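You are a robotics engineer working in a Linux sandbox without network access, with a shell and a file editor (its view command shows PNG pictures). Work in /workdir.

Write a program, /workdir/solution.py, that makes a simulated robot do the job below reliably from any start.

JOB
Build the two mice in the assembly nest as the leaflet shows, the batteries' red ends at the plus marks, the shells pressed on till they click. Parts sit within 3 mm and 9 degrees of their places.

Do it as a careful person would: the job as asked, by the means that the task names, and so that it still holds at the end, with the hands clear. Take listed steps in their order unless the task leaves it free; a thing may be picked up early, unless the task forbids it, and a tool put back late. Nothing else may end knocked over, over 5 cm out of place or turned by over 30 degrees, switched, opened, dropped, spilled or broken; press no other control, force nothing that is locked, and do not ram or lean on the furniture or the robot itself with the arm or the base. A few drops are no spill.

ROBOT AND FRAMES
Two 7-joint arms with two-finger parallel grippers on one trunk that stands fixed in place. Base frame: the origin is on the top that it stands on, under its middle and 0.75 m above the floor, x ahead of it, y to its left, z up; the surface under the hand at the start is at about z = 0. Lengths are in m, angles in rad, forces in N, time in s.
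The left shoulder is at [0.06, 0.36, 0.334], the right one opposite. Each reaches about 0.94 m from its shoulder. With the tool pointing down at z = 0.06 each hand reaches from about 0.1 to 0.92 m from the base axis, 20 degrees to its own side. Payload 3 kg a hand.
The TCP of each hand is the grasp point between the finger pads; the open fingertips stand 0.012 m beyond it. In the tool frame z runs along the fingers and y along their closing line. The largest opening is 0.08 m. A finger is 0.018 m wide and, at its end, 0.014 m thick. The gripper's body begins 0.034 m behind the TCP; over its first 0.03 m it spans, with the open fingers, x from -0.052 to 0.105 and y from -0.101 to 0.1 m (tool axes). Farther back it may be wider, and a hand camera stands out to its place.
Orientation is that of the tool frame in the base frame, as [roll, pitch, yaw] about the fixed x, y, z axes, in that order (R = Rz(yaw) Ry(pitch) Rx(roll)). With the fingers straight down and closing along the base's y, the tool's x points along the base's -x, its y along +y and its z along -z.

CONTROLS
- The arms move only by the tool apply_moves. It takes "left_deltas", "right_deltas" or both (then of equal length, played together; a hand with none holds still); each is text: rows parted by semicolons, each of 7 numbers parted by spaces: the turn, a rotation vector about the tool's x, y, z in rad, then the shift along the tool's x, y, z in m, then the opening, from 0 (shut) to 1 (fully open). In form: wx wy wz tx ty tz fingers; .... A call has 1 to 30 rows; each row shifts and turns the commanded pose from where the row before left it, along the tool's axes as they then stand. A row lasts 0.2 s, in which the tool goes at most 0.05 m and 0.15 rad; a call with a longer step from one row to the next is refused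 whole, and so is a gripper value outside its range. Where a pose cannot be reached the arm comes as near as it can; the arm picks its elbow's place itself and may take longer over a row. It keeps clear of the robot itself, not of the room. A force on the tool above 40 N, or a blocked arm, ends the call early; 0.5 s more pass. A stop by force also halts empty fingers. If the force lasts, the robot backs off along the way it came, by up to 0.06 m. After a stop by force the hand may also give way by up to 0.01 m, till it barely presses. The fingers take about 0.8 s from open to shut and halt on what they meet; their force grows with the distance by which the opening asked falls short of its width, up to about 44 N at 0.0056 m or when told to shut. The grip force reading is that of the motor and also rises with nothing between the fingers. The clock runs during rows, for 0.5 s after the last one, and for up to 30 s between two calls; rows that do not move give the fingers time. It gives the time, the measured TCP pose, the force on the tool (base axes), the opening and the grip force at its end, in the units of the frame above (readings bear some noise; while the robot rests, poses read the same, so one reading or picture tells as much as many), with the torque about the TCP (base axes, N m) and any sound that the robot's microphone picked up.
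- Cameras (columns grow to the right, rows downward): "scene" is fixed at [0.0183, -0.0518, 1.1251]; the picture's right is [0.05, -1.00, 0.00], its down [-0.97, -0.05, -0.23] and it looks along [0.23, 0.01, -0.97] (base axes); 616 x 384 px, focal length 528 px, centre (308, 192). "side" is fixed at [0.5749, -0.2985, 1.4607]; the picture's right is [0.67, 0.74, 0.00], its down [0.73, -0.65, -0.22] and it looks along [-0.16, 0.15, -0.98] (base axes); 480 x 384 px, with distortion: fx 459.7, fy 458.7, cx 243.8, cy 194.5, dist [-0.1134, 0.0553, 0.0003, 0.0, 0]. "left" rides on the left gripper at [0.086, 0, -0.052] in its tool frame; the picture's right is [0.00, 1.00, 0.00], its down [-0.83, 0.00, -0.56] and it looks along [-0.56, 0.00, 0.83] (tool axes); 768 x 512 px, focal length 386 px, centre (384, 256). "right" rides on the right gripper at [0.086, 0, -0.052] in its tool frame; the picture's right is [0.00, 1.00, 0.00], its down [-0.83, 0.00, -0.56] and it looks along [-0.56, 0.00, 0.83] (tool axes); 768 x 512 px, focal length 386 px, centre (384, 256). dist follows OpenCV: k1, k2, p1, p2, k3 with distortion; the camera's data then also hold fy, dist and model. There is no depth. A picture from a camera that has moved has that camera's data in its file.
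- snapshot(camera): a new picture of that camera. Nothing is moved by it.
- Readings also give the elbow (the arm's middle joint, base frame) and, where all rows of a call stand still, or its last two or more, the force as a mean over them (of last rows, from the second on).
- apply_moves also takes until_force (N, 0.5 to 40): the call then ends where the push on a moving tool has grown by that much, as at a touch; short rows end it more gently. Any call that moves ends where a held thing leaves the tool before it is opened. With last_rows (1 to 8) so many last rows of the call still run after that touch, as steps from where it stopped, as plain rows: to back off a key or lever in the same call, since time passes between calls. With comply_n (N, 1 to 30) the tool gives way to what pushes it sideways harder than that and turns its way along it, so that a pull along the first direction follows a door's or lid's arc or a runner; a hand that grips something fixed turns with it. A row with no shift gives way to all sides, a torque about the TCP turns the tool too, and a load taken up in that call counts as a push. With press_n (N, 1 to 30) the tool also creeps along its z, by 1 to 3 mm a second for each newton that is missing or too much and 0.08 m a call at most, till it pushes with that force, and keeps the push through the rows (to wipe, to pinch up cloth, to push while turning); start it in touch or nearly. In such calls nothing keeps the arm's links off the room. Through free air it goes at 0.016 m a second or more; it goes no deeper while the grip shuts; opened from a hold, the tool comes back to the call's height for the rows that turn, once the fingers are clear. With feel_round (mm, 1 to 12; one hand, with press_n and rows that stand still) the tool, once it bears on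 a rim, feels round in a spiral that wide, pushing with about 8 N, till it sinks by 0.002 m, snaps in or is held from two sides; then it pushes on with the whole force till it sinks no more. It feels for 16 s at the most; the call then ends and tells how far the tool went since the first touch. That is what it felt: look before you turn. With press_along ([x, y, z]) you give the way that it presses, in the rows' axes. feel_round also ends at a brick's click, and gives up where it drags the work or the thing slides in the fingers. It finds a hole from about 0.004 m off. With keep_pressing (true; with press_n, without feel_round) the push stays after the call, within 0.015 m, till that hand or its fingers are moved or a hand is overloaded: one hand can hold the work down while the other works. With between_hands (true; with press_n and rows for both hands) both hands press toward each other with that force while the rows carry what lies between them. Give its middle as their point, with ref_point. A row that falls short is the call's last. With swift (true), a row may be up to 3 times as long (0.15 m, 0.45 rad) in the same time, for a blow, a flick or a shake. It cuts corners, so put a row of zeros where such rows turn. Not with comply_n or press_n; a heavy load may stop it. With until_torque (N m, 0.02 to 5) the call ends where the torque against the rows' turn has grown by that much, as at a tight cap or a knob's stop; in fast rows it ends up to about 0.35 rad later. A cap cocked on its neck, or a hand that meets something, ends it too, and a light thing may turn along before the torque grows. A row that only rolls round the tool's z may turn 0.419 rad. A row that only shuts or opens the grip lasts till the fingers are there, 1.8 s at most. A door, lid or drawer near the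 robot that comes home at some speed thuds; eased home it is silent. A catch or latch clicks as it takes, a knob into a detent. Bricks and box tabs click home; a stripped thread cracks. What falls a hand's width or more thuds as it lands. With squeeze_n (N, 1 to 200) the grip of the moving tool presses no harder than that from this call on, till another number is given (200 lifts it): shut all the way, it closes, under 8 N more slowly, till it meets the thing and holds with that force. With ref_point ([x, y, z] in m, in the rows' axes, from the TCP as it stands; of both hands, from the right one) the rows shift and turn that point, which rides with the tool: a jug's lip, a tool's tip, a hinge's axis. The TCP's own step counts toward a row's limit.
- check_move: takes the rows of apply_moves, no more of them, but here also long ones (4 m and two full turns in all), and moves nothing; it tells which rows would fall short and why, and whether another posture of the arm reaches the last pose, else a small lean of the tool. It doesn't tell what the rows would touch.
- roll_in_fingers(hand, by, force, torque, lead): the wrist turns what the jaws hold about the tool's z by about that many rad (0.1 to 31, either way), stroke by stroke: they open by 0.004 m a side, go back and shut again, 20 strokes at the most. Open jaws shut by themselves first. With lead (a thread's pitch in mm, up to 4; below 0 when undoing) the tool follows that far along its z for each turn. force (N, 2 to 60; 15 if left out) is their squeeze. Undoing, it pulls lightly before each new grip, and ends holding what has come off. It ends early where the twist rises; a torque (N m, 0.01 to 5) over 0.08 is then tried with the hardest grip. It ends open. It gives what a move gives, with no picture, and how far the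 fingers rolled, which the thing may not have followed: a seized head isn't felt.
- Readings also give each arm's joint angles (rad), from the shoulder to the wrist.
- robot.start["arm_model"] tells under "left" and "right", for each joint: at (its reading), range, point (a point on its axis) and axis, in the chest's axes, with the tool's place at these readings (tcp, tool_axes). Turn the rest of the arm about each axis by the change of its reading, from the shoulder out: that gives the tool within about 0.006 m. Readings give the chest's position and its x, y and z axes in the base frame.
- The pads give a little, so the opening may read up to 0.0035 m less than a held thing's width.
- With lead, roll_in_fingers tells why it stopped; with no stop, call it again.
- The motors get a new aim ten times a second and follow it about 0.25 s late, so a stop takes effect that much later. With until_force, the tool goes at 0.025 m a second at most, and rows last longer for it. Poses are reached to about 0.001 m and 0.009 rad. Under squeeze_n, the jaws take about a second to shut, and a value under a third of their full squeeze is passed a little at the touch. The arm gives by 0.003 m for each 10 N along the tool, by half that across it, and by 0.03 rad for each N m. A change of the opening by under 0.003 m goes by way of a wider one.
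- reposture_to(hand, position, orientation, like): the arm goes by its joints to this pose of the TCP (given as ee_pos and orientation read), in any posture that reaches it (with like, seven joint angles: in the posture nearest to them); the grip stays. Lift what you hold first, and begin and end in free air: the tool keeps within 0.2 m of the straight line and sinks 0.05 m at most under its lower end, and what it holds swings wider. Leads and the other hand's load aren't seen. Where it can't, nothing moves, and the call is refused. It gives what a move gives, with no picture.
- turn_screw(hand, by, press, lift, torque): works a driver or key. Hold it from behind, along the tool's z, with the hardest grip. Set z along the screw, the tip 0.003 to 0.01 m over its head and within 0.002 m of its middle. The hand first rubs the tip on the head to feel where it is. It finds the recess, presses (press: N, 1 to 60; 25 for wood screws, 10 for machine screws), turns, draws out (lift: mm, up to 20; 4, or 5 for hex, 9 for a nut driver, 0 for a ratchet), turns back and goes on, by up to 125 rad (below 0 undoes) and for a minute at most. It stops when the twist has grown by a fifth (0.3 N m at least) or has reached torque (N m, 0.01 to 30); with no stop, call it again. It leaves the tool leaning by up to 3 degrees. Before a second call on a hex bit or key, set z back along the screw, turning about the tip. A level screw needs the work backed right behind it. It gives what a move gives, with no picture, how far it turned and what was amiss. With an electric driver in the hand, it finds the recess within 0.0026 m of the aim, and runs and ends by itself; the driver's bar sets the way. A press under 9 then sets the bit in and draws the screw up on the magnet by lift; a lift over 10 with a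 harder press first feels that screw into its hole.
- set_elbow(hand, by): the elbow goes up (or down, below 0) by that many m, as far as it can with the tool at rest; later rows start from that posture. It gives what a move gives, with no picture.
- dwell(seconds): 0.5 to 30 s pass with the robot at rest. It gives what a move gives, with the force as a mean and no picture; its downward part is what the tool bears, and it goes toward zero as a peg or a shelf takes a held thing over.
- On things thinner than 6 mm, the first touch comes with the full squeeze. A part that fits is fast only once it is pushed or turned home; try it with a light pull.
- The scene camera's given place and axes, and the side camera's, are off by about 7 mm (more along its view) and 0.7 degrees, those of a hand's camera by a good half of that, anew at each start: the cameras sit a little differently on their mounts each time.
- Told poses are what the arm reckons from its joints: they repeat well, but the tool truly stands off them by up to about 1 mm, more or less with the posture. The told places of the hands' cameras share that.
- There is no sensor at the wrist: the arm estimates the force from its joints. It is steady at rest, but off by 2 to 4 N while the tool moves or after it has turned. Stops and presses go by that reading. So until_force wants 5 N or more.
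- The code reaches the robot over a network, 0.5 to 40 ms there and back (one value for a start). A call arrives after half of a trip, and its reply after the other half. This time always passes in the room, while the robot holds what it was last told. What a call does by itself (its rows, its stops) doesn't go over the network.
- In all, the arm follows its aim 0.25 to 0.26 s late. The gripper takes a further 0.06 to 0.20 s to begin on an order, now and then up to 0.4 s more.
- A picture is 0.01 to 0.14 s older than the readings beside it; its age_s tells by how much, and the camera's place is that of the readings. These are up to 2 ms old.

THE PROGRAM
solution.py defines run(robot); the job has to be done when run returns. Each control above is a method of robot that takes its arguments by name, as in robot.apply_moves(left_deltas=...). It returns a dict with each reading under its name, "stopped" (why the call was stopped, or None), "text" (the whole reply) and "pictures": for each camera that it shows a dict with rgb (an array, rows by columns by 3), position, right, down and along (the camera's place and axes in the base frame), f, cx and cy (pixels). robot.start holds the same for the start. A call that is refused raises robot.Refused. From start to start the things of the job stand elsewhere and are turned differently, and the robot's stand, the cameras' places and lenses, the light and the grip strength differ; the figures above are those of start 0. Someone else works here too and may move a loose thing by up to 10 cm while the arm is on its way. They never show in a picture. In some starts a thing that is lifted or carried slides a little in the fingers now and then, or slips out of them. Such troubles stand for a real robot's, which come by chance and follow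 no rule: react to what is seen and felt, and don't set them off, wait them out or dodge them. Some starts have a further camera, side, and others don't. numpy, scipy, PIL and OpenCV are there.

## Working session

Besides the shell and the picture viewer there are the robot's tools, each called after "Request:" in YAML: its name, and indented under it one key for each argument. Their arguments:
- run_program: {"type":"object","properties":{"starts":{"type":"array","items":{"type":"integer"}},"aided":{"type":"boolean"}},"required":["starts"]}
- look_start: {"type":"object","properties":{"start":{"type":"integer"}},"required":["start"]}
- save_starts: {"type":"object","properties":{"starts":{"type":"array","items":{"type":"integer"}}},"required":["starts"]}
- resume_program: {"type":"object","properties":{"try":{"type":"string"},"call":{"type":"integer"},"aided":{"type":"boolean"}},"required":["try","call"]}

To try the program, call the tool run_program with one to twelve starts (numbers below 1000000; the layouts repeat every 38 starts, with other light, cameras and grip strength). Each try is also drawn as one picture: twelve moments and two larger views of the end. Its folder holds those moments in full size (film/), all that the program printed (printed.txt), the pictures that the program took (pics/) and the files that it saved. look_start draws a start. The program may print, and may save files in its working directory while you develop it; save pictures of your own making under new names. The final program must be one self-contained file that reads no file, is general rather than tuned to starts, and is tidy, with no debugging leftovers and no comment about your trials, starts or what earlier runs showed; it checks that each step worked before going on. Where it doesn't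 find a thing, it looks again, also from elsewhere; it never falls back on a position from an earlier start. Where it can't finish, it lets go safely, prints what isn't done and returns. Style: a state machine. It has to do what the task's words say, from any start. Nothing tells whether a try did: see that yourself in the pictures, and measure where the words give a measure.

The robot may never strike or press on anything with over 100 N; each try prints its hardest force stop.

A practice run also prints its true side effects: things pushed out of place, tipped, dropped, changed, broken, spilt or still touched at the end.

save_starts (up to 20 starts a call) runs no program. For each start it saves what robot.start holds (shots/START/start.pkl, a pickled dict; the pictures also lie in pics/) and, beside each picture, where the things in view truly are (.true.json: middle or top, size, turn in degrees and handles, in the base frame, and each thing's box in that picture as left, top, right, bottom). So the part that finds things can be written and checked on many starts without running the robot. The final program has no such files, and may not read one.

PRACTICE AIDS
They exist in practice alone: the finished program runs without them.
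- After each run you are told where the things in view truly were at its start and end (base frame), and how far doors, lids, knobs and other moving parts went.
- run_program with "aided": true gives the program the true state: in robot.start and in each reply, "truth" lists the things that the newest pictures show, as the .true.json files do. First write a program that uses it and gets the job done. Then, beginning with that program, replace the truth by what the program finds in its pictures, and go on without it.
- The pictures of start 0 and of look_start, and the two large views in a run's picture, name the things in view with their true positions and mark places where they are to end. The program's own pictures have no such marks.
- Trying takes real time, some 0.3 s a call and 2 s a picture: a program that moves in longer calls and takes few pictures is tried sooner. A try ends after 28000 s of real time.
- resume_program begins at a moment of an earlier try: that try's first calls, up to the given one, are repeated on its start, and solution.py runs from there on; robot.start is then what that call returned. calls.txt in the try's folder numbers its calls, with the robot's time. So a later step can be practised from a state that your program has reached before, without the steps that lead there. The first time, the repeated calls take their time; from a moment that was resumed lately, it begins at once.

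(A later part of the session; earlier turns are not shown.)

```bash
cd /workdir; wc -l dev/src/*; ls runs | tail -20
```

```text
   192 dev/src/a_geometry.py
   145 dev/src/b_models.py
   230 dev/src/c_vision.py
   136 dev/src/d_arm.py
   106 dev/src/e_space.py
   143 dev/src/f_rig.py
   173 dev/src/g_kinds.py
   246 dev/src/h_find.py
   290 dev/src/i_plan.py
   474 dev/src/j_job.py
  2135 total
021_start0
021_start1
021_start2
021_start3
022_start0
022_start7
023_start0
024_start10
025_start1
025_start2
025_start3
025_start9
026_start10
026_start17
026_start20
026_start21
026_start28
026_start32
026_start33
026_start34
```

```bash
cd /workdir/dev; cat src/i_plan.py
```

```text
# ---------------------------------------------------------------- choosing arms, grips and places

CARRY = HEADROOM + 0.012    # the height at which a load's lowest point travels
DETOUR = 6                  # the cost of setting a part down and gripping it anew
FUSSY = 8                   # how much more a grip's cost counts when the part is to be seated from it
LEVEL = 100 * DEG           # the fingers always point further down than this
WRITHING = np.array([0.1, 0.1, 0.5, 0.1, 1, 0.3, 0.05])     # the cost of turning each joint by 1 rad with a load
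SHOVE = 0.065               # how far a part is pushed out of a tight place


@dataclass(eq=False)
class Reach:
    """How an arm brings its tool down to a pose, to pick a part up, put it down, press it or push it."""
    arm: Arm
    pose: np.ndarray
    rise: float                 # how far above the pose the arm arrives and leaves
    cost: float
    gap: float                  # how much wider than what they hold the fingers open
    joints: np.ndarray = None   # the posture up there
    grip: Grip = None
    host: Thing = None          # what the part is put on, if not on the bench
    place: np.ndarray = None    # the part's pose on the host, or on the bench
    colour: str = None          # the mouse that it is seated in
    drop: float = 0.0           # how far above that place the fingers must let go
    push: np.ndarray = None     # the motion that follows, if the part is pushed

    @property
    def raised(self):
        return shift(z=self.rise) @ self.pose

    @property
    def stations(self):
        return [self.raised, self.pose] + ([] if self.push is None else [self.push @ self.pose])

    @property
    def target(self):
        return self.host.pose @ self.place if self.host else self.place


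@functools.cache
def finger_points(opening):
    mesh = fingers_mesh(opening)
    points = np.vstack([np.linspace(a, b, int(np.linalg.norm(b - a) / 0.003) + 2) for a, b in mesh.points[mesh.edges]])
    return np.unique(points[points[:, 2] > -0.036].round(4), axis=0)


def fingers_at(pose, opening):
    return apply(pose, finger_points(round(opening / MM)))


def gripping(part, grip):
    """The tool's pose for a grip on a part, raised a little if the fingertips would touch the bench."""
    pose = part.pose @ grip.tool
    return shift(z=np.clip(0.8 * MM - fingers_at(pose, grip.span)[:, 2].min(), 0, 2 * MM)) @ pose


def finger_cost(pose, width, gap, things):
    """How tight it is for the fingers at a pose, shut on a part and opened by a gap; infinite if they touch something."""
    points = np.vstack([fingers_at(pose, width), fingers_at(pose, width + gap)])
    room, side_room = clearance(np.stack([points, points + 3 * MM * UP]), 0, things + [TABLE], 4 * MM)
    return 2 - side_room / (2 * MM) if room > 0.3 * MM else np.inf


def rise_for(tool, part):
    return max(CARRY - min(part.points[:, 2].min(), tool[2, 3] - TIP), 0.035)


class Planner:
    def __init__(self, space, bench):
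        self.space, self.bench = space, bench
        self.spoilt = Counter()     # what has gone wrong with this step so far, as extra cost
        self.missed = []            # the reaches of this step that an arm didn't get to

    def _posed(self, reaches, things, start=None):
        """Those reaches that an arm can make, each with its best posture, cheapest first; a load is brought from the posture start."""
        found = []
        for arm in self.space.arms:
            own = [reach for reach in reaches if reach.arm is arm]
            if not own:
                continue
            joints, strain = arm.postures(np.array([reach.stations for reach in own]))
            smooth = np.abs(np.diff(joints, axis=1)).max((1, 3)) < 0.6
            writhing = 0 if start is None else np.abs(joints[:, 0] - start) @ WRITHING
            missed = sum(np.abs(joints[:, 0] - reach.joints).max(-1) < 0.4 for reach in self.missed if reach.arm is arm)
            cost = np.where(smooth, strain.max(1) + writhing + 2 * missed, np.inf)
            which, kind = np.nonzero(np.isfinite(cost))
            room = self.space.body_room(arm, joints[which, :, kind], things + [TABLE], self.space.other(arm).rest).min(-1)
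            cost[which, kind] += np.where(room > 0.003, 40 * (MARGIN - room) + 500 * np.maximum(0.0055 - room, 0), np.inf)
            found += [replace(reach, joints=joints[k, 0, cost[k].argmin()], cost=reach.cost + cost[k].min())
                      for k, reach in enumerate(own) if np.isfinite(cost[k].min())]
        return sorted(found, key=lambda reach: reach.cost)

    def _in_the_way(self, things, point):
        return nearby(things + self.space.stands + self.space.berths + self.space.tall, point, 0.06)

    # ------------------------------------------------------------ picking up

    def picks(self, part, others, costs):
        """Ways to pick a part up, by its grips with a cost between two bounds."""
        reaches, close = [], self._in_the_way(others, part.centre)
        for grip in part.kind.grips:
            if costs[0] <= grip.cost < costs[1] and lean(part.pose @ grip.tool) > LEVEL:
                pose = gripping(part, grip)
                cost, gap = min((finger_cost(pose, grip.span, gap, close) + extra, gap) for gap, extra in ((0.012, 0), (0.006, 0.6)))
                reaches += [Reach(arm, pose, rise_for(pose, part), cost + grip.cost + self.spoilt[arm, grip], gap, grip=grip)
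                            for arm in self.space.arms if np.isfinite(cost)]
        return self._posed(reaches, others + [part])

    def fetch(self, part, colours, without=None):
        """The best way to pick a part up for seating in one of these mice, or for setting it aside; or None."""
        others = [thing for thing in self.bench.around(part.centre, 0.3, part) if thing is not without]
        options = []
        for costs in itertools.pairwise((0, 0.5, 1.5, 2.5, np.inf)):
            for pick in self.picks(part, others, costs)[:12]:
                if not options or pick.cost + FUSSY * pick.grip.cost < min(total for total, _, _ in options):
                    seating = self.seating(pick, part, pick.grip.held, colours)
                    options += [(pick.cost + seating.cost + FUSSY * pick.grip.cost, pick, seating)] if seating else []
                options.append((pick.cost + self.detour(part), pick, None))
            options.sort(key=lambda option: option[0])
            while options and options[0][0] < costs[1] + self.detour(part) + 1:
                total, pick, put = options.pop(0)
                put = put or self.standing(pick, part, pick.grip.held)
                if put and self._passable(pick, part, put):
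                    return replace(pick, cost=total)
        return None

    def _passable(self, pick, part, put):
        """Whether there are ways for the arm to get to a part and to carry it on."""
        arm, beside = copy.copy(pick.arm), self.space.other(pick.arm).rest
        arm.joints, arm.load, arm.grip, arm.width = pick.joints, part, pick.grip.held, pick.grip.width
        if self.space.route(arm, put.joints, beside) is None:
            return False
        arm.load = None
        return self.space.route(arm, arm.rest, beside) is not None

    def detour(self, part):
        return DETOUR * (3 if part.kind is WHEEL else 1) + self.spoilt[part.kind]

    # ------------------------------------------------------------ putting down

    def _placings(self, pick, part, held, goals):
        """Ways to put down a part that is held at this pose in the fingers; each goal is a host, a pose on it and a mouse's colour."""
        arm, width, kind, reaches = pick.arm, pick.grip.width, part.kind, []
        held = upright(kind, held, -UP)
        for host, place, colour in goals:
            goal = replace(part, pose=place if host is None else host.pose @ place)
            pose = goal.pose @ inverse(held)
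            if lean(pose) < LEVEL:
                continue
            fall = 0 if host else max(MM - fingers_at(pose, width)[:, 2].min(), 0)
            drop, gap = (kind.drop, 0.004) if colour and kind.drop else (fall, 0.008)
            pose = shift(z=drop) @ pose
            cost = finger_cost(pose, width, gap, self.bench.around(goal.centre, 0.06, part))
            if np.isfinite(cost) and fall < 0.008:
                reaches.append(Reach(arm, pose, rise_for(pose, goal), cost, gap, host=host, place=place, colour=colour, drop=drop))
        return self._posed(reaches, self.bench.around(self.bench.nest.centre, 1, part), pick.joints)

    def seating(self, pick, part, held, colours):
        """The best way to seat a held part in one of these mice, or None."""
        goals = [(self.bench.mice.get(colour, self.bench.nest), part.kind.seat @ twin, colour)
                 for colour in colours for twin in part.kind.twins]
        return next(iter(self._placings(pick, part, held, goals)), None)

    def _free_spots(self, arm, part):
        """Spots on the bench with room for a part, within easy reach of this arm and of one that reaches the nest."""
        nest = self.bench.nest.centre
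        spots = np.array([(x, nest[1] + y, 0.004) for x in np.arange(0.14, 0.6, 0.02) for y in np.arange(-0.48, 0.49, 0.02)])
        things = self.bench.around(nest, 1, part) + self.space.stands + self.space.berths + self.space.tall
        room = clearance(spots[:, None], part.mesh.radius, things, 0.05)

        def stretch(arm, points):
            return np.maximum(np.abs(np.linalg.norm((points - arm.shoulder)[..., :2], axis=-1) - 0.51) - 0.17, 0)

        cost = 60 * (0.05 - room) + np.linalg.norm(spots - nest, axis=1) + 20 * stretch(arm, spots)
        cost += 20 * np.min([stretch(other, spots) + stretch(other, nest) for other in self.space.arms], axis=0)
        cost[room < 0.005] = np.inf
        for _ in range(6):
            best = spots[cost.argmin()]
            if np.isfinite(cost.min()):
                yield best[:2]
            cost[np.linalg.norm(spots - best, axis=1) < 0.07] = np.inf

    def standing(self, pick, part, held):
        """The best way to set a held part down where it can be picked up well, or None."""
        kind, fallback = part.kind, None
        if kind is WHEEL:
            wheels = [wheel for wheel in self.bench.of(WHEEL) if wheel is not part]
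            goals = [(holder, CRADLE @ twin, None) for holder in self.bench.of(HOLDER) for twin in EITHER_WAY
                     if not any(overlap(holder, wheel) for wheel in wheels)]
            for reach in self._placings(pick, part, held, goals):
                return reach
        spots = list(self._free_spots(pick.arm, part))
        for rest in (*kind.rests, *TOPPLES, *kind.falls):
            lying = resting(part.mesh, rest)
            for spot in spots:
                goals = [(None, shift(*spot) @ turn("z", yaw) @ lying @ twin, None)
                         for yaw in range(0, 360, 45) for twin in kind.twins[:1 if rest is FLAT else 2]]
                for reach in self._placings(pick, part, held, goals)[:3]:
                    after = replace(part, pose=reach.place @ inverse(lying) @ resting(part.mesh, FLAT) if rest in TOPPLES else reach.place)
                    anew = self.picks(after, self.bench.around(after.centre, 0.2, part), (0, SURE))
                    if any(self._serves_nest(other.arm) for other in anew):
                        return reach
                    fallback = fallback or reach
            if fallback:
                return fallback
        return None

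    def _serves_nest(self, arm):
        poses = [self.bench.nest.pose @ shift(x, y, 0.04) @ DOWN for x in (-0.035, 0.027) for y in COLOURS.values()]
        return np.isfinite(arm.postures(np.array(poses))[1].min(1)).all()

    def destination(self, pick, colours):
        """Where the part goes next that was picked up in this way."""
        part, held = pick.arm.load, pick.arm.grip
        seating = self.seating(pick, part, held, colours)
        if seating and seating.cost + FUSSY * pick.grip.cost < self.detour(part):
            return seating
        return self.standing(pick, part, held) or seating

    def pressing(self, shell, colour):
        """The best way to set two fingertips on the dome of a shell that lies on its seat, or None."""
        mouse, x = self.bench.mice[colour], 0.022 * np.sign(shell.mesh.centre[0])
        poses = [mouse.pose @ shell.kind.seat @ shift(x, 0, shell.mesh.high[2] + TIP) @ twin @ DOWN for twin in EITHER_WAY]
        reaches = [Reach(arm, pose, rise_for(pose, shell), 0, 0.012, host=mouse, place=shell.kind.seat, colour=colour)
                   for arm in self.space.arms for pose in poses]
        return next(iter(self._posed(reaches, self.bench.around(shell.centre, 1))), None)

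    # ------------------------------------------------------------ parts that can't be gripped as they lie

    def burden(self, part):
        """A part that lies on this one, or None."""
        return next((other for other in self.bench.parts if other.kind is not WHEEL and other.centre[2] > part.centre[2] + MM
                     and other.mesh.radius < part.mesh.radius and lies_over(other, part)), None)

    def neighbours(self, part):
        """The parts round this one that could be moved away, nearest first."""
        others = [other for other in nearby(self.bench.parts, part.centre, 0.1) if other is not part and other.kind is not WHEEL]
        return [other for other in sorted(others, key=lambda other: np.linalg.norm(other.centre - part.centre)) if self.fetch(other, ())]

    def _pushes(self, part, others, angle):
        """Ways to push a part toward a heading with the sides of the fingertips, best of all spread apart behind its middle."""
        frame = shift(*part.centre[:2], max(part.points[:, 2].min(), 0)) @ turn("z", angle)
        outline, way = apply(inverse(frame), part.points), frame[:3, 0]
        close, breadth, push = self._in_the_way(others, part.centre), np.ptp(outline[:, 1]), shift(*way * SHOVE)
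        poses = np.concatenate([shift(outline[:, 0].min() - 0.012, side * breadth) @ fingertip_poses() for side in both_ways(0.2, 0.36)])
        spread = (np.abs(poses[:, 1, 1]) > 0.9) & (np.abs(poses[:, 2, 1]) < 0.1) & (np.abs(poses[:, 1, 3]) < 0.1 * breadth)
        costs = 1 - spread + 4 * np.abs(poses[:, 1, 3]) / breadth + (1 + poses[:, 2, 2])
        poses = frame @ poses
        balls, room = apply(poses, HAND_BALLS[:, :3]), np.full(len(poses), 0.01)
        for share, thing in itertools.product((0, 1, 0.5), close + self.space.fixed):
            free = room > 0
            room[free] = np.minimum(room[free], clearance(balls[free] + share * push[:3, 3], HAND_BALLS[:, 3], [thing], 0.01))
        steps, reaches = np.arange(0.03, -0.04, -0.002)[:, None, None] * way, []
        for k in np.argsort(costs - 400 * room)[:40]:
            gap = 0.45 * breadth * spread[k]
            points = fingers_at(poses[k], gap)[::3]
            touching = clearance(np.vstack([points, points + 0.006 * UP]) + steps, 0, [part], 0.004) < 0.002
            pose = shift(*steps[min(np.flatnonzero(touching).max(initial=0) + 1, len(steps) - 1), 0]) @ poses[k]
            cost = max(finger_cost(shift(*way * SHOVE * share) @ pose, gap, 0, close) for share in (0, 0.33, 0.67, 1))
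            reaches += [Reach(arm, pose, rise_for(pose, part), cost + costs[k] + self.spoilt[arm, angle], gap, push=push)
                        for arm in self.space.arms if np.isfinite(cost)]
        return self._posed(reaches, others)

    def shove(self, part, colours):
        """The best way to push a part out of a tight place, and whether it should then be fit to grip."""
        others = self.bench.around(part.centre, 0.3, part)
        walls, points = self.space.fixed + self.space.tall, part.points + 2 * MM * UP
        start = clearance(points, 0, others + walls, 0.003)
        headings = []
        for angle in range(0, 360, 20):
            way = turn("z", angle)[:3, 0] * SHOVE
            if clearance(points + np.array([0.33, 0.67, 1.2])[:, None, None] * way, 0, others + walls).min() >= start:
                headings.append((clearance((part.centre + way)[None], 0, walls + self.space.berths, 0.2)
                                 + clearance((part.centre + way)[None], 0, others, 0.06), angle))
        fallback = None
        for _, angle in sorted(headings, reverse=True):
            for reach in self._pushes(part, others, angle)[:1]:
                if self.fetch(replace(part, pose=reach.push @ part.pose), colours, part):
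                    return reach, True
                fallback = fallback or reach
        return fallback, False

    def remedy(self, part, colours):
        """For a part that can't be gripped: a neighbour to set aside, a way to push it, or None."""
        others = self.neighbours(part)
        for other in others:
            if self.fetch(part, colours, other):
                return other
        shove, promising = self.shove(part, colours)
        return shove if promising or not others else others[0]
```

```bash
cd /workdir/dev; cat src/j_job.py
```

```text
# ---------------------------------------------------------------- the job

SURVEY_VIEWS = {"left": ((0.36, 0.55, 0), (0.38, 0.3, 0), (0.33, 0.08, 0)),     # the camera's x, y and sideways tilt
                "right": ((0.33, -0.13, 0), (0.38, -0.34, 0), (0.38, -0.39, -28))}
NUDGES = np.array([(0, 0, 0), (0, 0, 0), (1.2, 0, 0), (-1.2, 0, 0)]) * MM     # where to aim, try by try, along the tool's axes
SWEEPS = ((0.32, (0.18, 0.47), 4), (0.22, (0.12, 0.3, 0.5), 6))     # searches of the bench: distance, x of the rows, columns
SLIPS = [shift(x * MM, 0, z * MM) @ about(0.6 * TIP * UP, turn("y", swing))     # how a part may have slid between the pads
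         for xs, zs, swings in (((0, -5, 5), (0, 5, 9), (0,)), ((0, -5, 5), (5,), (-12, 12)), ((0,), (7,), (-24, 24)))
         for x, z, swing in itertools.product(xs, zs, swings)]
PATIENCE = 16       # setbacks in a row before giving up


class State(Enum):
    SURVEY = auto()     # find the nest, the leaflet and the parts from high up
    CHOOSE = auto()     # decide which part comes next
    SEARCH = auto()     # look elsewhere for a part that is missing
    EXAMINE = auto()    # look closely at the part and its neighbours
    PLAN = auto()       # choose arm and grip, or something to move out of the way first
    SHOVE = auto()      # push a part out of a tight place
    GRASP = auto()
    INSPECT = auto()    # measure how the part lies in the fingers, and decide where it goes
    ALIGN = auto()      # carry it there and line it up
    LOWER = auto()      # lower it by feel, and press a shell till it clicks
    RELEASE = auto()
    PRESS = auto()      # press on a shell that hasn't clicked yet
    CHECK = auto()      # see that it sits in its place
    RECOVER = auto()    # get clear after a setback
    FINISH = auto()
    DONE = auto()


class Job:
    def __init__(self, robot):
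        self.rig = Rig(robot)
        self.space = self.rig.space
        self.bench = Bench(self.space)
        self.planner = Planner(self.space, self.bench)
        self.steps = [dict(step) for step in STEPS]     # what is still to be built
        self.arm = self.rig.arms[0]                     # the arm at work
        self.part, self.colours = None, []              # the part in hand, and the mice that may take it (none: set it aside)
        self.pick = self.put = None
        self.search_views, self.given_up = [], set()    # where to look for what is missing, and kinds that weren't found
        self.second_views = []                          # a view from the side that didn't agree with the one from above
        self.surveys = self.sweeps = self.setbacks = self.tries = self.presses = 0

    def run(self):
        state = State.SURVEY
        while state is not State.DONE:
            try:
                state = getattr(self, state.name.lower())()
            except (Setback, self.rig.robot.Refused) as trouble:
                print(f"Setback in {state.name}: {trouble}")
                self.setbacks += 1
                state = State.RECOVER if self.setbacks < PATIENCE else State.FINISH

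    # ------------------------------------------------------------ looking round

    def survey(self):
        if self.surveys == 4:
            return State.FINISH
        aside = np.array([(0, 0), (-0.05, 0.06), (0.02, 0.11), (-0.03, 0.03)][self.surveys])
        self.surveys += 1
        for arm in self.rig.arms:
            self.rig.move(arm, shift(z=max(0.38 - arm.pose[2, 3], 0)) @ arm.aim, pace=0.04, rest=0)
            self.rig.jaws(arm, OPEN)
        views = []
        for arm in self.rig.arms:
            for *spot, tilt in SURVEY_VIEWS[arm.name]:
                cameras = [shift(*spot + aside, 0.43) @ turn("x", tilt) @ turn("z", yaw) @ turn("x", 180) for yaw in (0, 180)]
                views.append(self.view_from([arm], cameras, 0, park=bool(views)))
        self.bench.scan(views, list(self.bench.things))
        if not (self.bench.of(NEST) and self.bench.of(LEAFLET)):
            print("The nest or the leaflet isn't found; looking again.")
            return State.SURVEY
        self.space.lay_out(self.bench.nest, *self.bench.of(LEAFLET))
        view = self.look_at(self.bench.nest.centre, 0.24)
        self.refit(self.bench.nest, view, (4, 4, 0.7, 0.2, 0.2, 0.5), (12, 4, 2))
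        self.refresh(view, self.bench.nest.centre, 0.15)
        return State.CHOOSE

    def view_from(self, arms, cameras, costs, park=True):
        """A view from the handiest of these camera poses."""
        ways = [(cost + 0.3 * (arm is not self.arm), joints, pose, arm) for arm in arms
                for cost, joints, pose in self.rig.ways_to(arm, np.array(cameras) @ inverse(arm.mount), costs)[:1]]
        if not ways:
            raise Setback("no arm can look there")
        _, joints, pose, arm = min(ways, key=lambda way: way[0] + self.planner.spoilt[way[3]])
        self.use(arm, park)
        self.planner.spoilt[arm] += 1
        self.rig.swing(arm, joints, pose)
        self.planner.spoilt[arm] -= 1
        return self.rig.look(arm)

    def look_at(self, point, distance):
        options = list(itertools.product((1, 1.25, 1.6), range(0, 360, 30), (0, -17, -34, -46, 17)))
        cameras = [shift(*point[:2]) @ turn("z", yaw) @ turn("x", tilt) @ shift(z=distance * further) @ turn("x", 180)
                   for further, yaw, tilt in options]
        return self.view_from(self.rig.arms, cameras, [4 * (further - 1) + abs(tilt) / 40 for further, _, tilt in options])

    def use(self, arm, park=True):
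        if park:
            self.rig.park(self.space.other(arm))
        self.arm = arm

    def refit(self, thing, view, slack, reaches, also=()):
        others = scene_of(self.bench.around(thing.centre, thing.mesh.radius, thing) + list(also))
        thing.pose, thing.score = fit(thing.mesh, thing.pose, [view], others, slack, reaches)

    def refresh(self, view, point, reach, stale=()):
        """Find afresh the loose things that a view shows round a point, and any that are missing."""
        hidden = view.covered(view.fingers)
        stale = list(stale)
        for thing in self.bench.parts + self.bench.of(HOLDER):
            column, row = np.clip(view.project(thing.points), 0, np.array(hidden.shape[::-1]) - 1).astype(int).T
            if hidden[row, column].mean() < 0.1 and np.linalg.norm(thing.centre - point) < reach:
                stale.append(thing)
        found = self.bench.scan([view] + self.second_views, set(stale), (point[:2] - reach, point[:2] + reach))
        for thing in set(stale):
            if self.bench.missing()[thing.kind] and not any(coincides(thing, [other]) for other in found if other.kind is thing.kind):
                self.miss(thing.kind, thing.centre)
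        return found

    def miss(self, kind, point):
        """Note that a part is gone from where it was, so that the search begins there."""
        self.bench.upset.add(kind)
        self.search_views[:0] = [(point * (1, 1, 0), distance) for distance in (0.2, 0.3)]

    def search(self):
        if not self.search_views:
            if self.sweeps == len(SWEEPS):
                self.given_up.update(self.bench.missing())
                return State.CHOOSE
            distance, rows, columns = SWEEPS[self.sweeps]
            points = [np.array([x, self.bench.nest.centre[1] + y, 0]) for x in rows for y in np.linspace(-0.42, 0.42, columns)]
            points.sort(key=lambda point: np.linalg.norm(point - self.arm.pose[:3, 3]))
            self.search_views = [(point, distance) for point in points]
            self.sweeps += 1
            self.bench.upset.update(self.bench.missing())
            self.bench.ghosts.clear()
        point, distance = self.search_views.pop(0)
        self.refresh(self.look_at(point, distance), point, 0.85 * distance)
        return State.CHOOSE

    # ------------------------------------------------------------ deciding

    def choose(self):
        if not self.steps:
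            return State.FINISH
        self.rig.jaws(self.arm, OPEN)
        if set(self.bench.missing()) - self.given_up:
            return State.SEARCH
        step = self.steps[0]
        in_nest = [part for part in self.bench.parts if part.kind not in step.values() and lies_over(part, self.bench.nest)
                   and (part.kind is not WHEEL or WHEEL in self.bench.upset)]
        choices = [(part, []) for part in in_nest] or [(part, [colour for colour in step if step[colour] is part.kind])
                                                       for part in self.bench.of(*step.values())]
        if not choices:
            return State.FINISH
        picks = [self.planner.fetch(*choice) for choice in choices]
        costs = [(pick.cost + 0.5 * (pick.arm is not self.arm) if pick else 100) - 200 * lies_over(part, self.bench.nest)
                 for pick, (part, _) in zip(picks, choices)]
        best = int(np.argmin(costs))
        self.part, self.colours = choices[best]
        self.arm = picks[best].arm if picks[best] else self.arm
        return State.EXAMINE

    def examine(self):
        expected, point = self.part, self.part.centre
        view = self.look_at(point, 0.19)
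        for mouse in nearby(self.bench.mice.values(), point, 0):
            self.refit(mouse, view, (2, 2, 0.7, 0.3, 0.3, 1.5), (8, 4, 2))
        found = [thing for thing in self.refresh(view, point, 0.14, [expected]) if thing.kind is expected.kind]
        self.part = min(found, key=lambda thing: np.linalg.norm(thing.centre - point), default=None)
        if not self.part:
            self.bench.ghosts.append(expected)
            raise Setback(f"the {expected.kind.name} isn't where it was")
        if self.part.score < self.part.kind.plain - 0.06 * self.sweeps:
            self.bench.things.remove(self.part)
            self.bench.ghosts.append(self.part)
            self.miss(self.part.kind, point)
            raise Setback(f"what seemed to be a {expected.kind.name} doesn't look like one from close by")
        return self.judge(self.colours) or State.PLAN

    def plan(self):
        obstacle = self.planner.burden(self.part)
        self.pick = None if obstacle else self.planner.fetch(self.part, self.colours)
        if self.pick:
            return State.GRASP
        remedy = obstacle or self.planner.remedy(self.part, self.colours)
        if not remedy:
            raise Setback(f"there is no way to grip the {self.part.kind.name}")
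        self.setbacks += 0.5
        if isinstance(remedy, Reach):
            self.pick = remedy
            return State.SHOVE
        self.part, self.colours = remedy, []
        return State.EXAMINE

    def shove(self):
        reach, arm, rig = self.pick, self.pick.arm, self.rig
        self.planner.spoilt[arm, round(np.arctan2(*reach.push[1::-1, 3]) / DEG) % 360] += 2
        if self.touch_down(reach, 0):
            raise Setback(f"the fingers met something beside the {self.part.kind.name}")
        start = arm.aim
        rig.slide(arm, reach.push @ start, pace=0.004, until_force=10)
        way = (arm.pose - start)[:3, 3] * (1, 1, 0)
        self.part.pose = shift(*0.8 * way) @ self.part.pose
        self.bench.upset.add(self.part.kind)
        rig.move(arm, shift(*-0.006 * unit(way)) @ arm.aim, rest=0)
        self.lift()
        rig.jaws(arm, OPEN)
        return State.EXAMINE

    def travel(self, reach):
        self.planner.missed.append(reach)
        self.rig.swing(reach.arm, reach.joints, reach.raised)
        self.planner.missed.pop()

    def touch_down(self, reach, beyond):
        """Bring the empty fingers down to a pose, or so far beyond it; true if they met something."""
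        arm, rig = reach.arm, self.rig
        self.second_views = []
        self.lift()
        self.use(arm)
        rig.jaws(arm, reach.gap)
        self.travel(reach)
        rig.move(arm, shift(z=0.012 if beyond else 0.03) @ reach.pose, until_force=10)
        return not rig.slide(arm, shift(z=-beyond) @ reach.pose, pace=0.001 if beyond else 0.004, until_force=7)

    # ------------------------------------------------------------ picking up

    def grasp(self):
        part, pick, arm, rig = self.part, self.pick, self.pick.arm, self.rig
        self.use(arm)
        self.planner.spoilt[arm, pick.grip] += 2
        self.planner.spoilt[arm] += 0.5
        hover, opening = shift(z=min(0.045, pick.rise)) @ pick.pose, min(pick.grip.span + pick.gap, OPEN)
        cramped = clearance(fingers_at(hover, OPEN), 0, self.space.fixed + self.space.tall + self.space.berths) < 0.012
        rig.jaws(arm, opening if cramped else OPEN)
        self.travel(pick)
        rig.move(arm, hover, until_force=10)
        before, aslant = part.pose, lean(part.pose) > 3 * DEG
        view = rig.look(arm)
        self.refit(part, view, (2, 2, 1.5, 3, 3, 3) if aslant else (2, 2, 0.35, 0.4, 0.4, 3), (12, 4, 2))
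        part.pose = upright(part.kind, part.pose, UP)
        if part.score < (0.3 if part.kind.clicks or self.second_views else 0.5) or gap(before, part.pose)[0] > 0.006:
            part.pose, self.second_views = before, [view]
            self.planner.spoilt[arm, pick.grip] -= 1.5
            raise Setback(f"the {part.kind.name} doesn't show where it lay")
        self.second_views = []
        pose = gripping(part, pick.grip)
        arm.opening = opening
        rig.move(arm, shift(z=0.028) @ pose, rest=4, until_force=10)
        rig.slide(arm, pose, pace=0.004, until_force=7)
        if arm.pose[2, 3] > pose[2, 3] + 0.002:
            raise Setback(f"the fingers met something {(arm.pose[2, 3] - pose[2, 3]) / MM:.0f} mm above the {part.kind.name}")
        if pick.grip.span > pick.grip.width + MM:      # pads that stand askew first turn the part gently
            rig.jaws(arm, 0, 4)
        rig.jaws(arm, 0, part.kind.squeeze)
        if not pick.grip.width - 0.004 < arm.width < pick.grip.span + 0.002:
            width = arm.width
            rig.jaws(arm, opening)
            raise Setback(f"the fingers shut to {width / MM:.1f} mm on the {part.kind.name}")
        square = arm.width < (pick.grip.width + pick.grip.span) / 2
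        nominal = pick.grip.held if square else inverse(pick.grip.tool)
        arm.grip = pose_of(step_of(inverse(arm.pose) @ part.pose @ pick.grip.tool) * (1, 0, 1, 0, 1, 0)) @ nominal
        arm.load, self.tries, self.presses = part, 0, 0
        self.bench.things.remove(part)
        self.planner.spoilt[arm, pick.grip] -= 1.5
        self.planner.spoilt[arm] -= 0.5
        rig.move(arm, shift(z=pick.rise) @ pose)
        return State.INSPECT

    def measure_grip(self, view):
        """Fit the held part; gives how far it has shifted in the fingers."""
        arm, part = self.arm, self.part
        if arm.width < 0.002:
            raise Setback(f"the {part.kind.name} has left the fingers")
        before, middle = arm.grip, shift(*part.mesh.centre)
        others, axes = scene_of(self.bench.around(apply(arm.pose @ before, part.mesh.centre), 0.15)), arm.pose[:3, :3]

        def attempt(slip, slack, reaches, doubt):
            pose, score = fit(part.mesh, arm.pose @ slip @ before, [view], others, slack, reaches, axes)
            grip = upright(part.kind, inverse(arm.pose) @ pose, -UP)
            distance, angle = gap(upright(part.kind, before, -UP) @ middle, grip @ middle)
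            return score - doubt * (0.03 + part.kind.wary * (distance / 0.05 + angle / (250 * DEG))), score, grip

        fits = [attempt(shift(), (1, 0.4, 0.5, 1, 1.5, 1.2), (4, 2, 2), 0)]
        fits += [attempt(slip, (2, 0.5, 2, 2, 6, 3), (12, 4, 2), 1) for slip in SLIPS]
        _, part.score, arm.grip = max(fits, key=lambda found: found[0])
        part.pose = arm.pose @ arm.grip
        points = part.mesh.centre[None] if part.kind.round else part.mesh.points
        return np.linalg.norm(apply(arm.grip, points) - apply(before, points), axis=1).max()

    def inspect(self):
        self.measure_grip(self.rig.look(self.arm))
        doubtful = self.part.score < 0.3 or self.tries >= len(NUDGES)
        self.put = self.planner.destination(replace(self.pick, joints=self.arm.joints), [] if doubtful else self.colours)
        if not self.put:
            raise Setback(f"there is no way to put the {self.part.kind.name} down")
        return State.ALIGN

    # ------------------------------------------------------------ putting down

    def goal(self):
        """The tool's pose that brings the held part to its place."""
        return self.put.target @ inverse(self.arm.grip)

    def align(self):
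        arm, put, rig = self.arm, self.put, self.rig
        self.travel(put)
        rig.move(arm, shift(z=self.part.kind.hover) @ self.goal(), until_force=10)
        view = rig.look(arm)
        if self.measure_grip(view) > 0.003:
            raise Setback(f"the {self.part.kind.name} has shifted in the fingers")
        if put.host:
            self.refit(put.host, view, (1.5, 1.5, 0.6, 0.3, 0.3, 1), (8, 4, 2), [self.part])
        return State.LOWER

    def lower(self):
        arm, put, kind, rig = self.arm, self.put, self.part.kind, self.rig
        goal = shift(z=put.drop) @ self.goal()
        aim = goal @ shift(*NUDGES[self.tries % len(NUDGES)])
        self.tries += 1
        rig.sounds.clear()
        near = 0.01 - put.drop / 2
        if rig.slide(arm, shift(z=kind.hover - put.drop) @ aim, shift(z=near) @ aim, pace=0.005, until_force=8):
            aim = shift(*0.7 * (arm.aim - arm.pose)[:2, 3]) @ aim
            rig.slide(arm, shift(z=near) @ aim, shift(z=-0.005 + put.drop / 3) @ aim, pace=0.001, rest=0, until_force=6)
        clicks = kind.clicks and put.colour

        def height():
            return arm.pose[2, 3] - goal[2, 3]

        if clicks and height() < 0.0045 and not self.heard_click():
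            rig.slide(arm, shift(z=-0.015) @ arm.pose, pace=0.001, rest=0, until_force=22)
        elif not clicks and height() > 0.0015:
            rig.slide(arm, shift(z=-height() - 0.004) @ arm.pose, pace=0.001, rest=0, until_force=9)
        if arm.width < 0.002:
            raise Setback(f"the {kind.name} has left the fingers")
        low, high = (-0.0037 - put.drop, 0.002) if put.host and not clicks else (-np.inf, 0.0045)
        if not low < height() < high and self.tries < 2 * len(NUDGES) and not self.heard_click():
            raise Setback(f"the {kind.name} came to rest {height() / MM:+.1f} mm off its height")
        return State.RELEASE

    def heard_click(self):
        return self.part.kind.clicks and any(word in str(self.rig.sounds) for word in ("snap", "click"))

    def let_go(self, gap):
        arm = self.arm
        self.part.pose = arm.pose @ arm.grip
        self.bench.things.append(self.part)
        arm.load = None
        self.rig.jaws(arm, arm.width + gap)

    def release(self):
        arm, put, part = self.arm, self.put, self.part
        self.let_go(put.gap)
        part.pose = put.target
        self.rig.move(arm, shift(z=0.01) @ arm.aim, pace=0.004, rest=0)
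        if put.colour:
            return State.CHECK
        if lean(part.pose) > 3 * DEG:
            self.bench.upset.add(part.kind)
        self.planner.spoilt[part.kind] += 3
        self.setbacks += 0.5
        self.lift()
        return State.CHOOSE

    def press(self):
        arm, rig = self.put.arm, self.rig
        self.presses += 1
        rig.sounds.clear()
        self.touch_down(self.put, 0.008)
        for force in (20, 30):
            if not self.heard_click():
                rig.slide(arm, shift(z=-0.02) @ arm.pose, pace=0.001, rest=0, until_force=force)
        rig.move(arm, shift(z=0.005) @ arm.pose, rest=0)
        return State.CHECK

    def check(self):
        arm, put, part = self.arm, self.put, self.part
        self.rig.move(arm, shift(z=0.025) @ arm.aim)
        self.rig.jaws(arm, OPEN)
        view = self.rig.look(arm)
        self.refit(put.host, view, (1.5, 1.5, 0.6, 0.3, 0.3, 1), (8, 4, 2))
        part.pose = put.target
        if not self.heard_click():
            self.refit(part, view, (2, 2, 1.5, 2, 2, 3), (10, 4, 2))
        state = (self.heard_click() or part.score > 0.3) and self.judge([put.colour])
        if not state:
            self.bench.upset.add(part.kind)
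            raise Setback(f"the {part.kind.name} doesn't seem to sit in its place")
        self.lift()
        return state

    def judge(self, colours):
        """What follows if the part lies at its place in one of these mice: the next part, or pressing it home."""
        part, middle = self.part, shift(*self.part.mesh.centre)
        for colour, twin in itertools.product(colours, part.kind.twins):
            host = self.bench.mice.get(colour, self.bench.nest)
            distance, angle = gap(host.pose @ part.kind.seat @ twin @ middle, upright(part.kind, part.pose, UP) @ middle)
            if part.kind.clicks and not self.heard_click():
                self.put = self.planner.pressing(part, colour) if distance < 0.006 and angle < 9 * DEG and self.presses < 2 else None
                return self.put and State.PRESS
            if distance < 0.0025 and angle < 6 * DEG:
                self.count_in(colour)
                return State.CHOOSE
        return None

    def count_in(self, colour):
        part, bench = self.part, self.bench
        bench.things.remove(part)
        bench.built.append(part)
        if colour in bench.mice:
            bench.mice[colour].mesh = bench.mice[colour].mesh.joined(part.mesh, part.kind.seat)
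        else:
            bench.mice[colour] = replace(part)
        del self.steps[0][colour]
        self.steps = [step for step in self.steps if step]
        self.planner.spoilt.clear()
        self.planner.missed.clear()
        self.rig.sounds.clear()
        self.search_views, self.setbacks, self.sweeps, self.presses = [], 0, 0, 0
        print(f"The {colour} mouse has its {part.kind.name}.")

    # ------------------------------------------------------------ setbacks and the end

    def lift(self):
        """Rise straight up till the fingers and their load are above all that lies on the bench."""
        arm = self.arm
        lowest = min(arm.pose[2, 3] - TIP, apply(arm.pose @ arm.grip, arm.load.mesh.points)[:, 2].min() if arm.load else np.inf)
        if lowest < CARRY - 0.003:
            self.rig.move(arm, shift(z=CARRY - lowest + arm.pose[2, 3] - arm.aim[2, 3]) @ arm.aim)

    def recover(self):
        arm = self.arm
        if arm.load and arm.width < 0.002:
            self.miss(arm.load.kind, (arm.before + arm.pose)[:3, 3] / 2)
            self.bench.ghosts.clear()
            self.planner.missed.clear()
            arm.load = None
            arm.opening = arm.width
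        self.lift()
        if arm.load:
            return State.INSPECT
        return State.CHOOSE if self.bench.of(NEST) and self.bench.of(LEAFLET) else State.SURVEY

    def finish(self):
        arm = self.arm
        try:
            if arm.load:
                self.lift()
                self.put = self.planner.standing(self.pick, arm.load, arm.grip)
                if self.put:
                    self.rig.swing(arm, self.put.joints, self.put.raised)
        except (Setback, self.rig.robot.Refused) as trouble:
            print(f"Setback while putting the {self.part.kind.name} away: {trouble}")
        try:
            if arm.load:
                self.rig.slide(arm, shift(z=TIP - arm.pose[2, 3]) @ arm.pose, pace=0.004, until_force=6)
                self.let_go(0.008)
            self.lift()
            self.rig.park(arm)
            self.rig.park(self.space.other(arm))
        except (Setback, self.rig.robot.Refused) as trouble:
            print(f"Setback while withdrawing: {trouble}")
        undone = [f"the {colour} mouse's {kind.name}" for step in self.steps for colour, kind in step.items()]
        print("Not built in: " + ", ".join(undone) if undone else "Both mice are built.")
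        return State.DONE


def run(robot):
    Job(robot).run()
```

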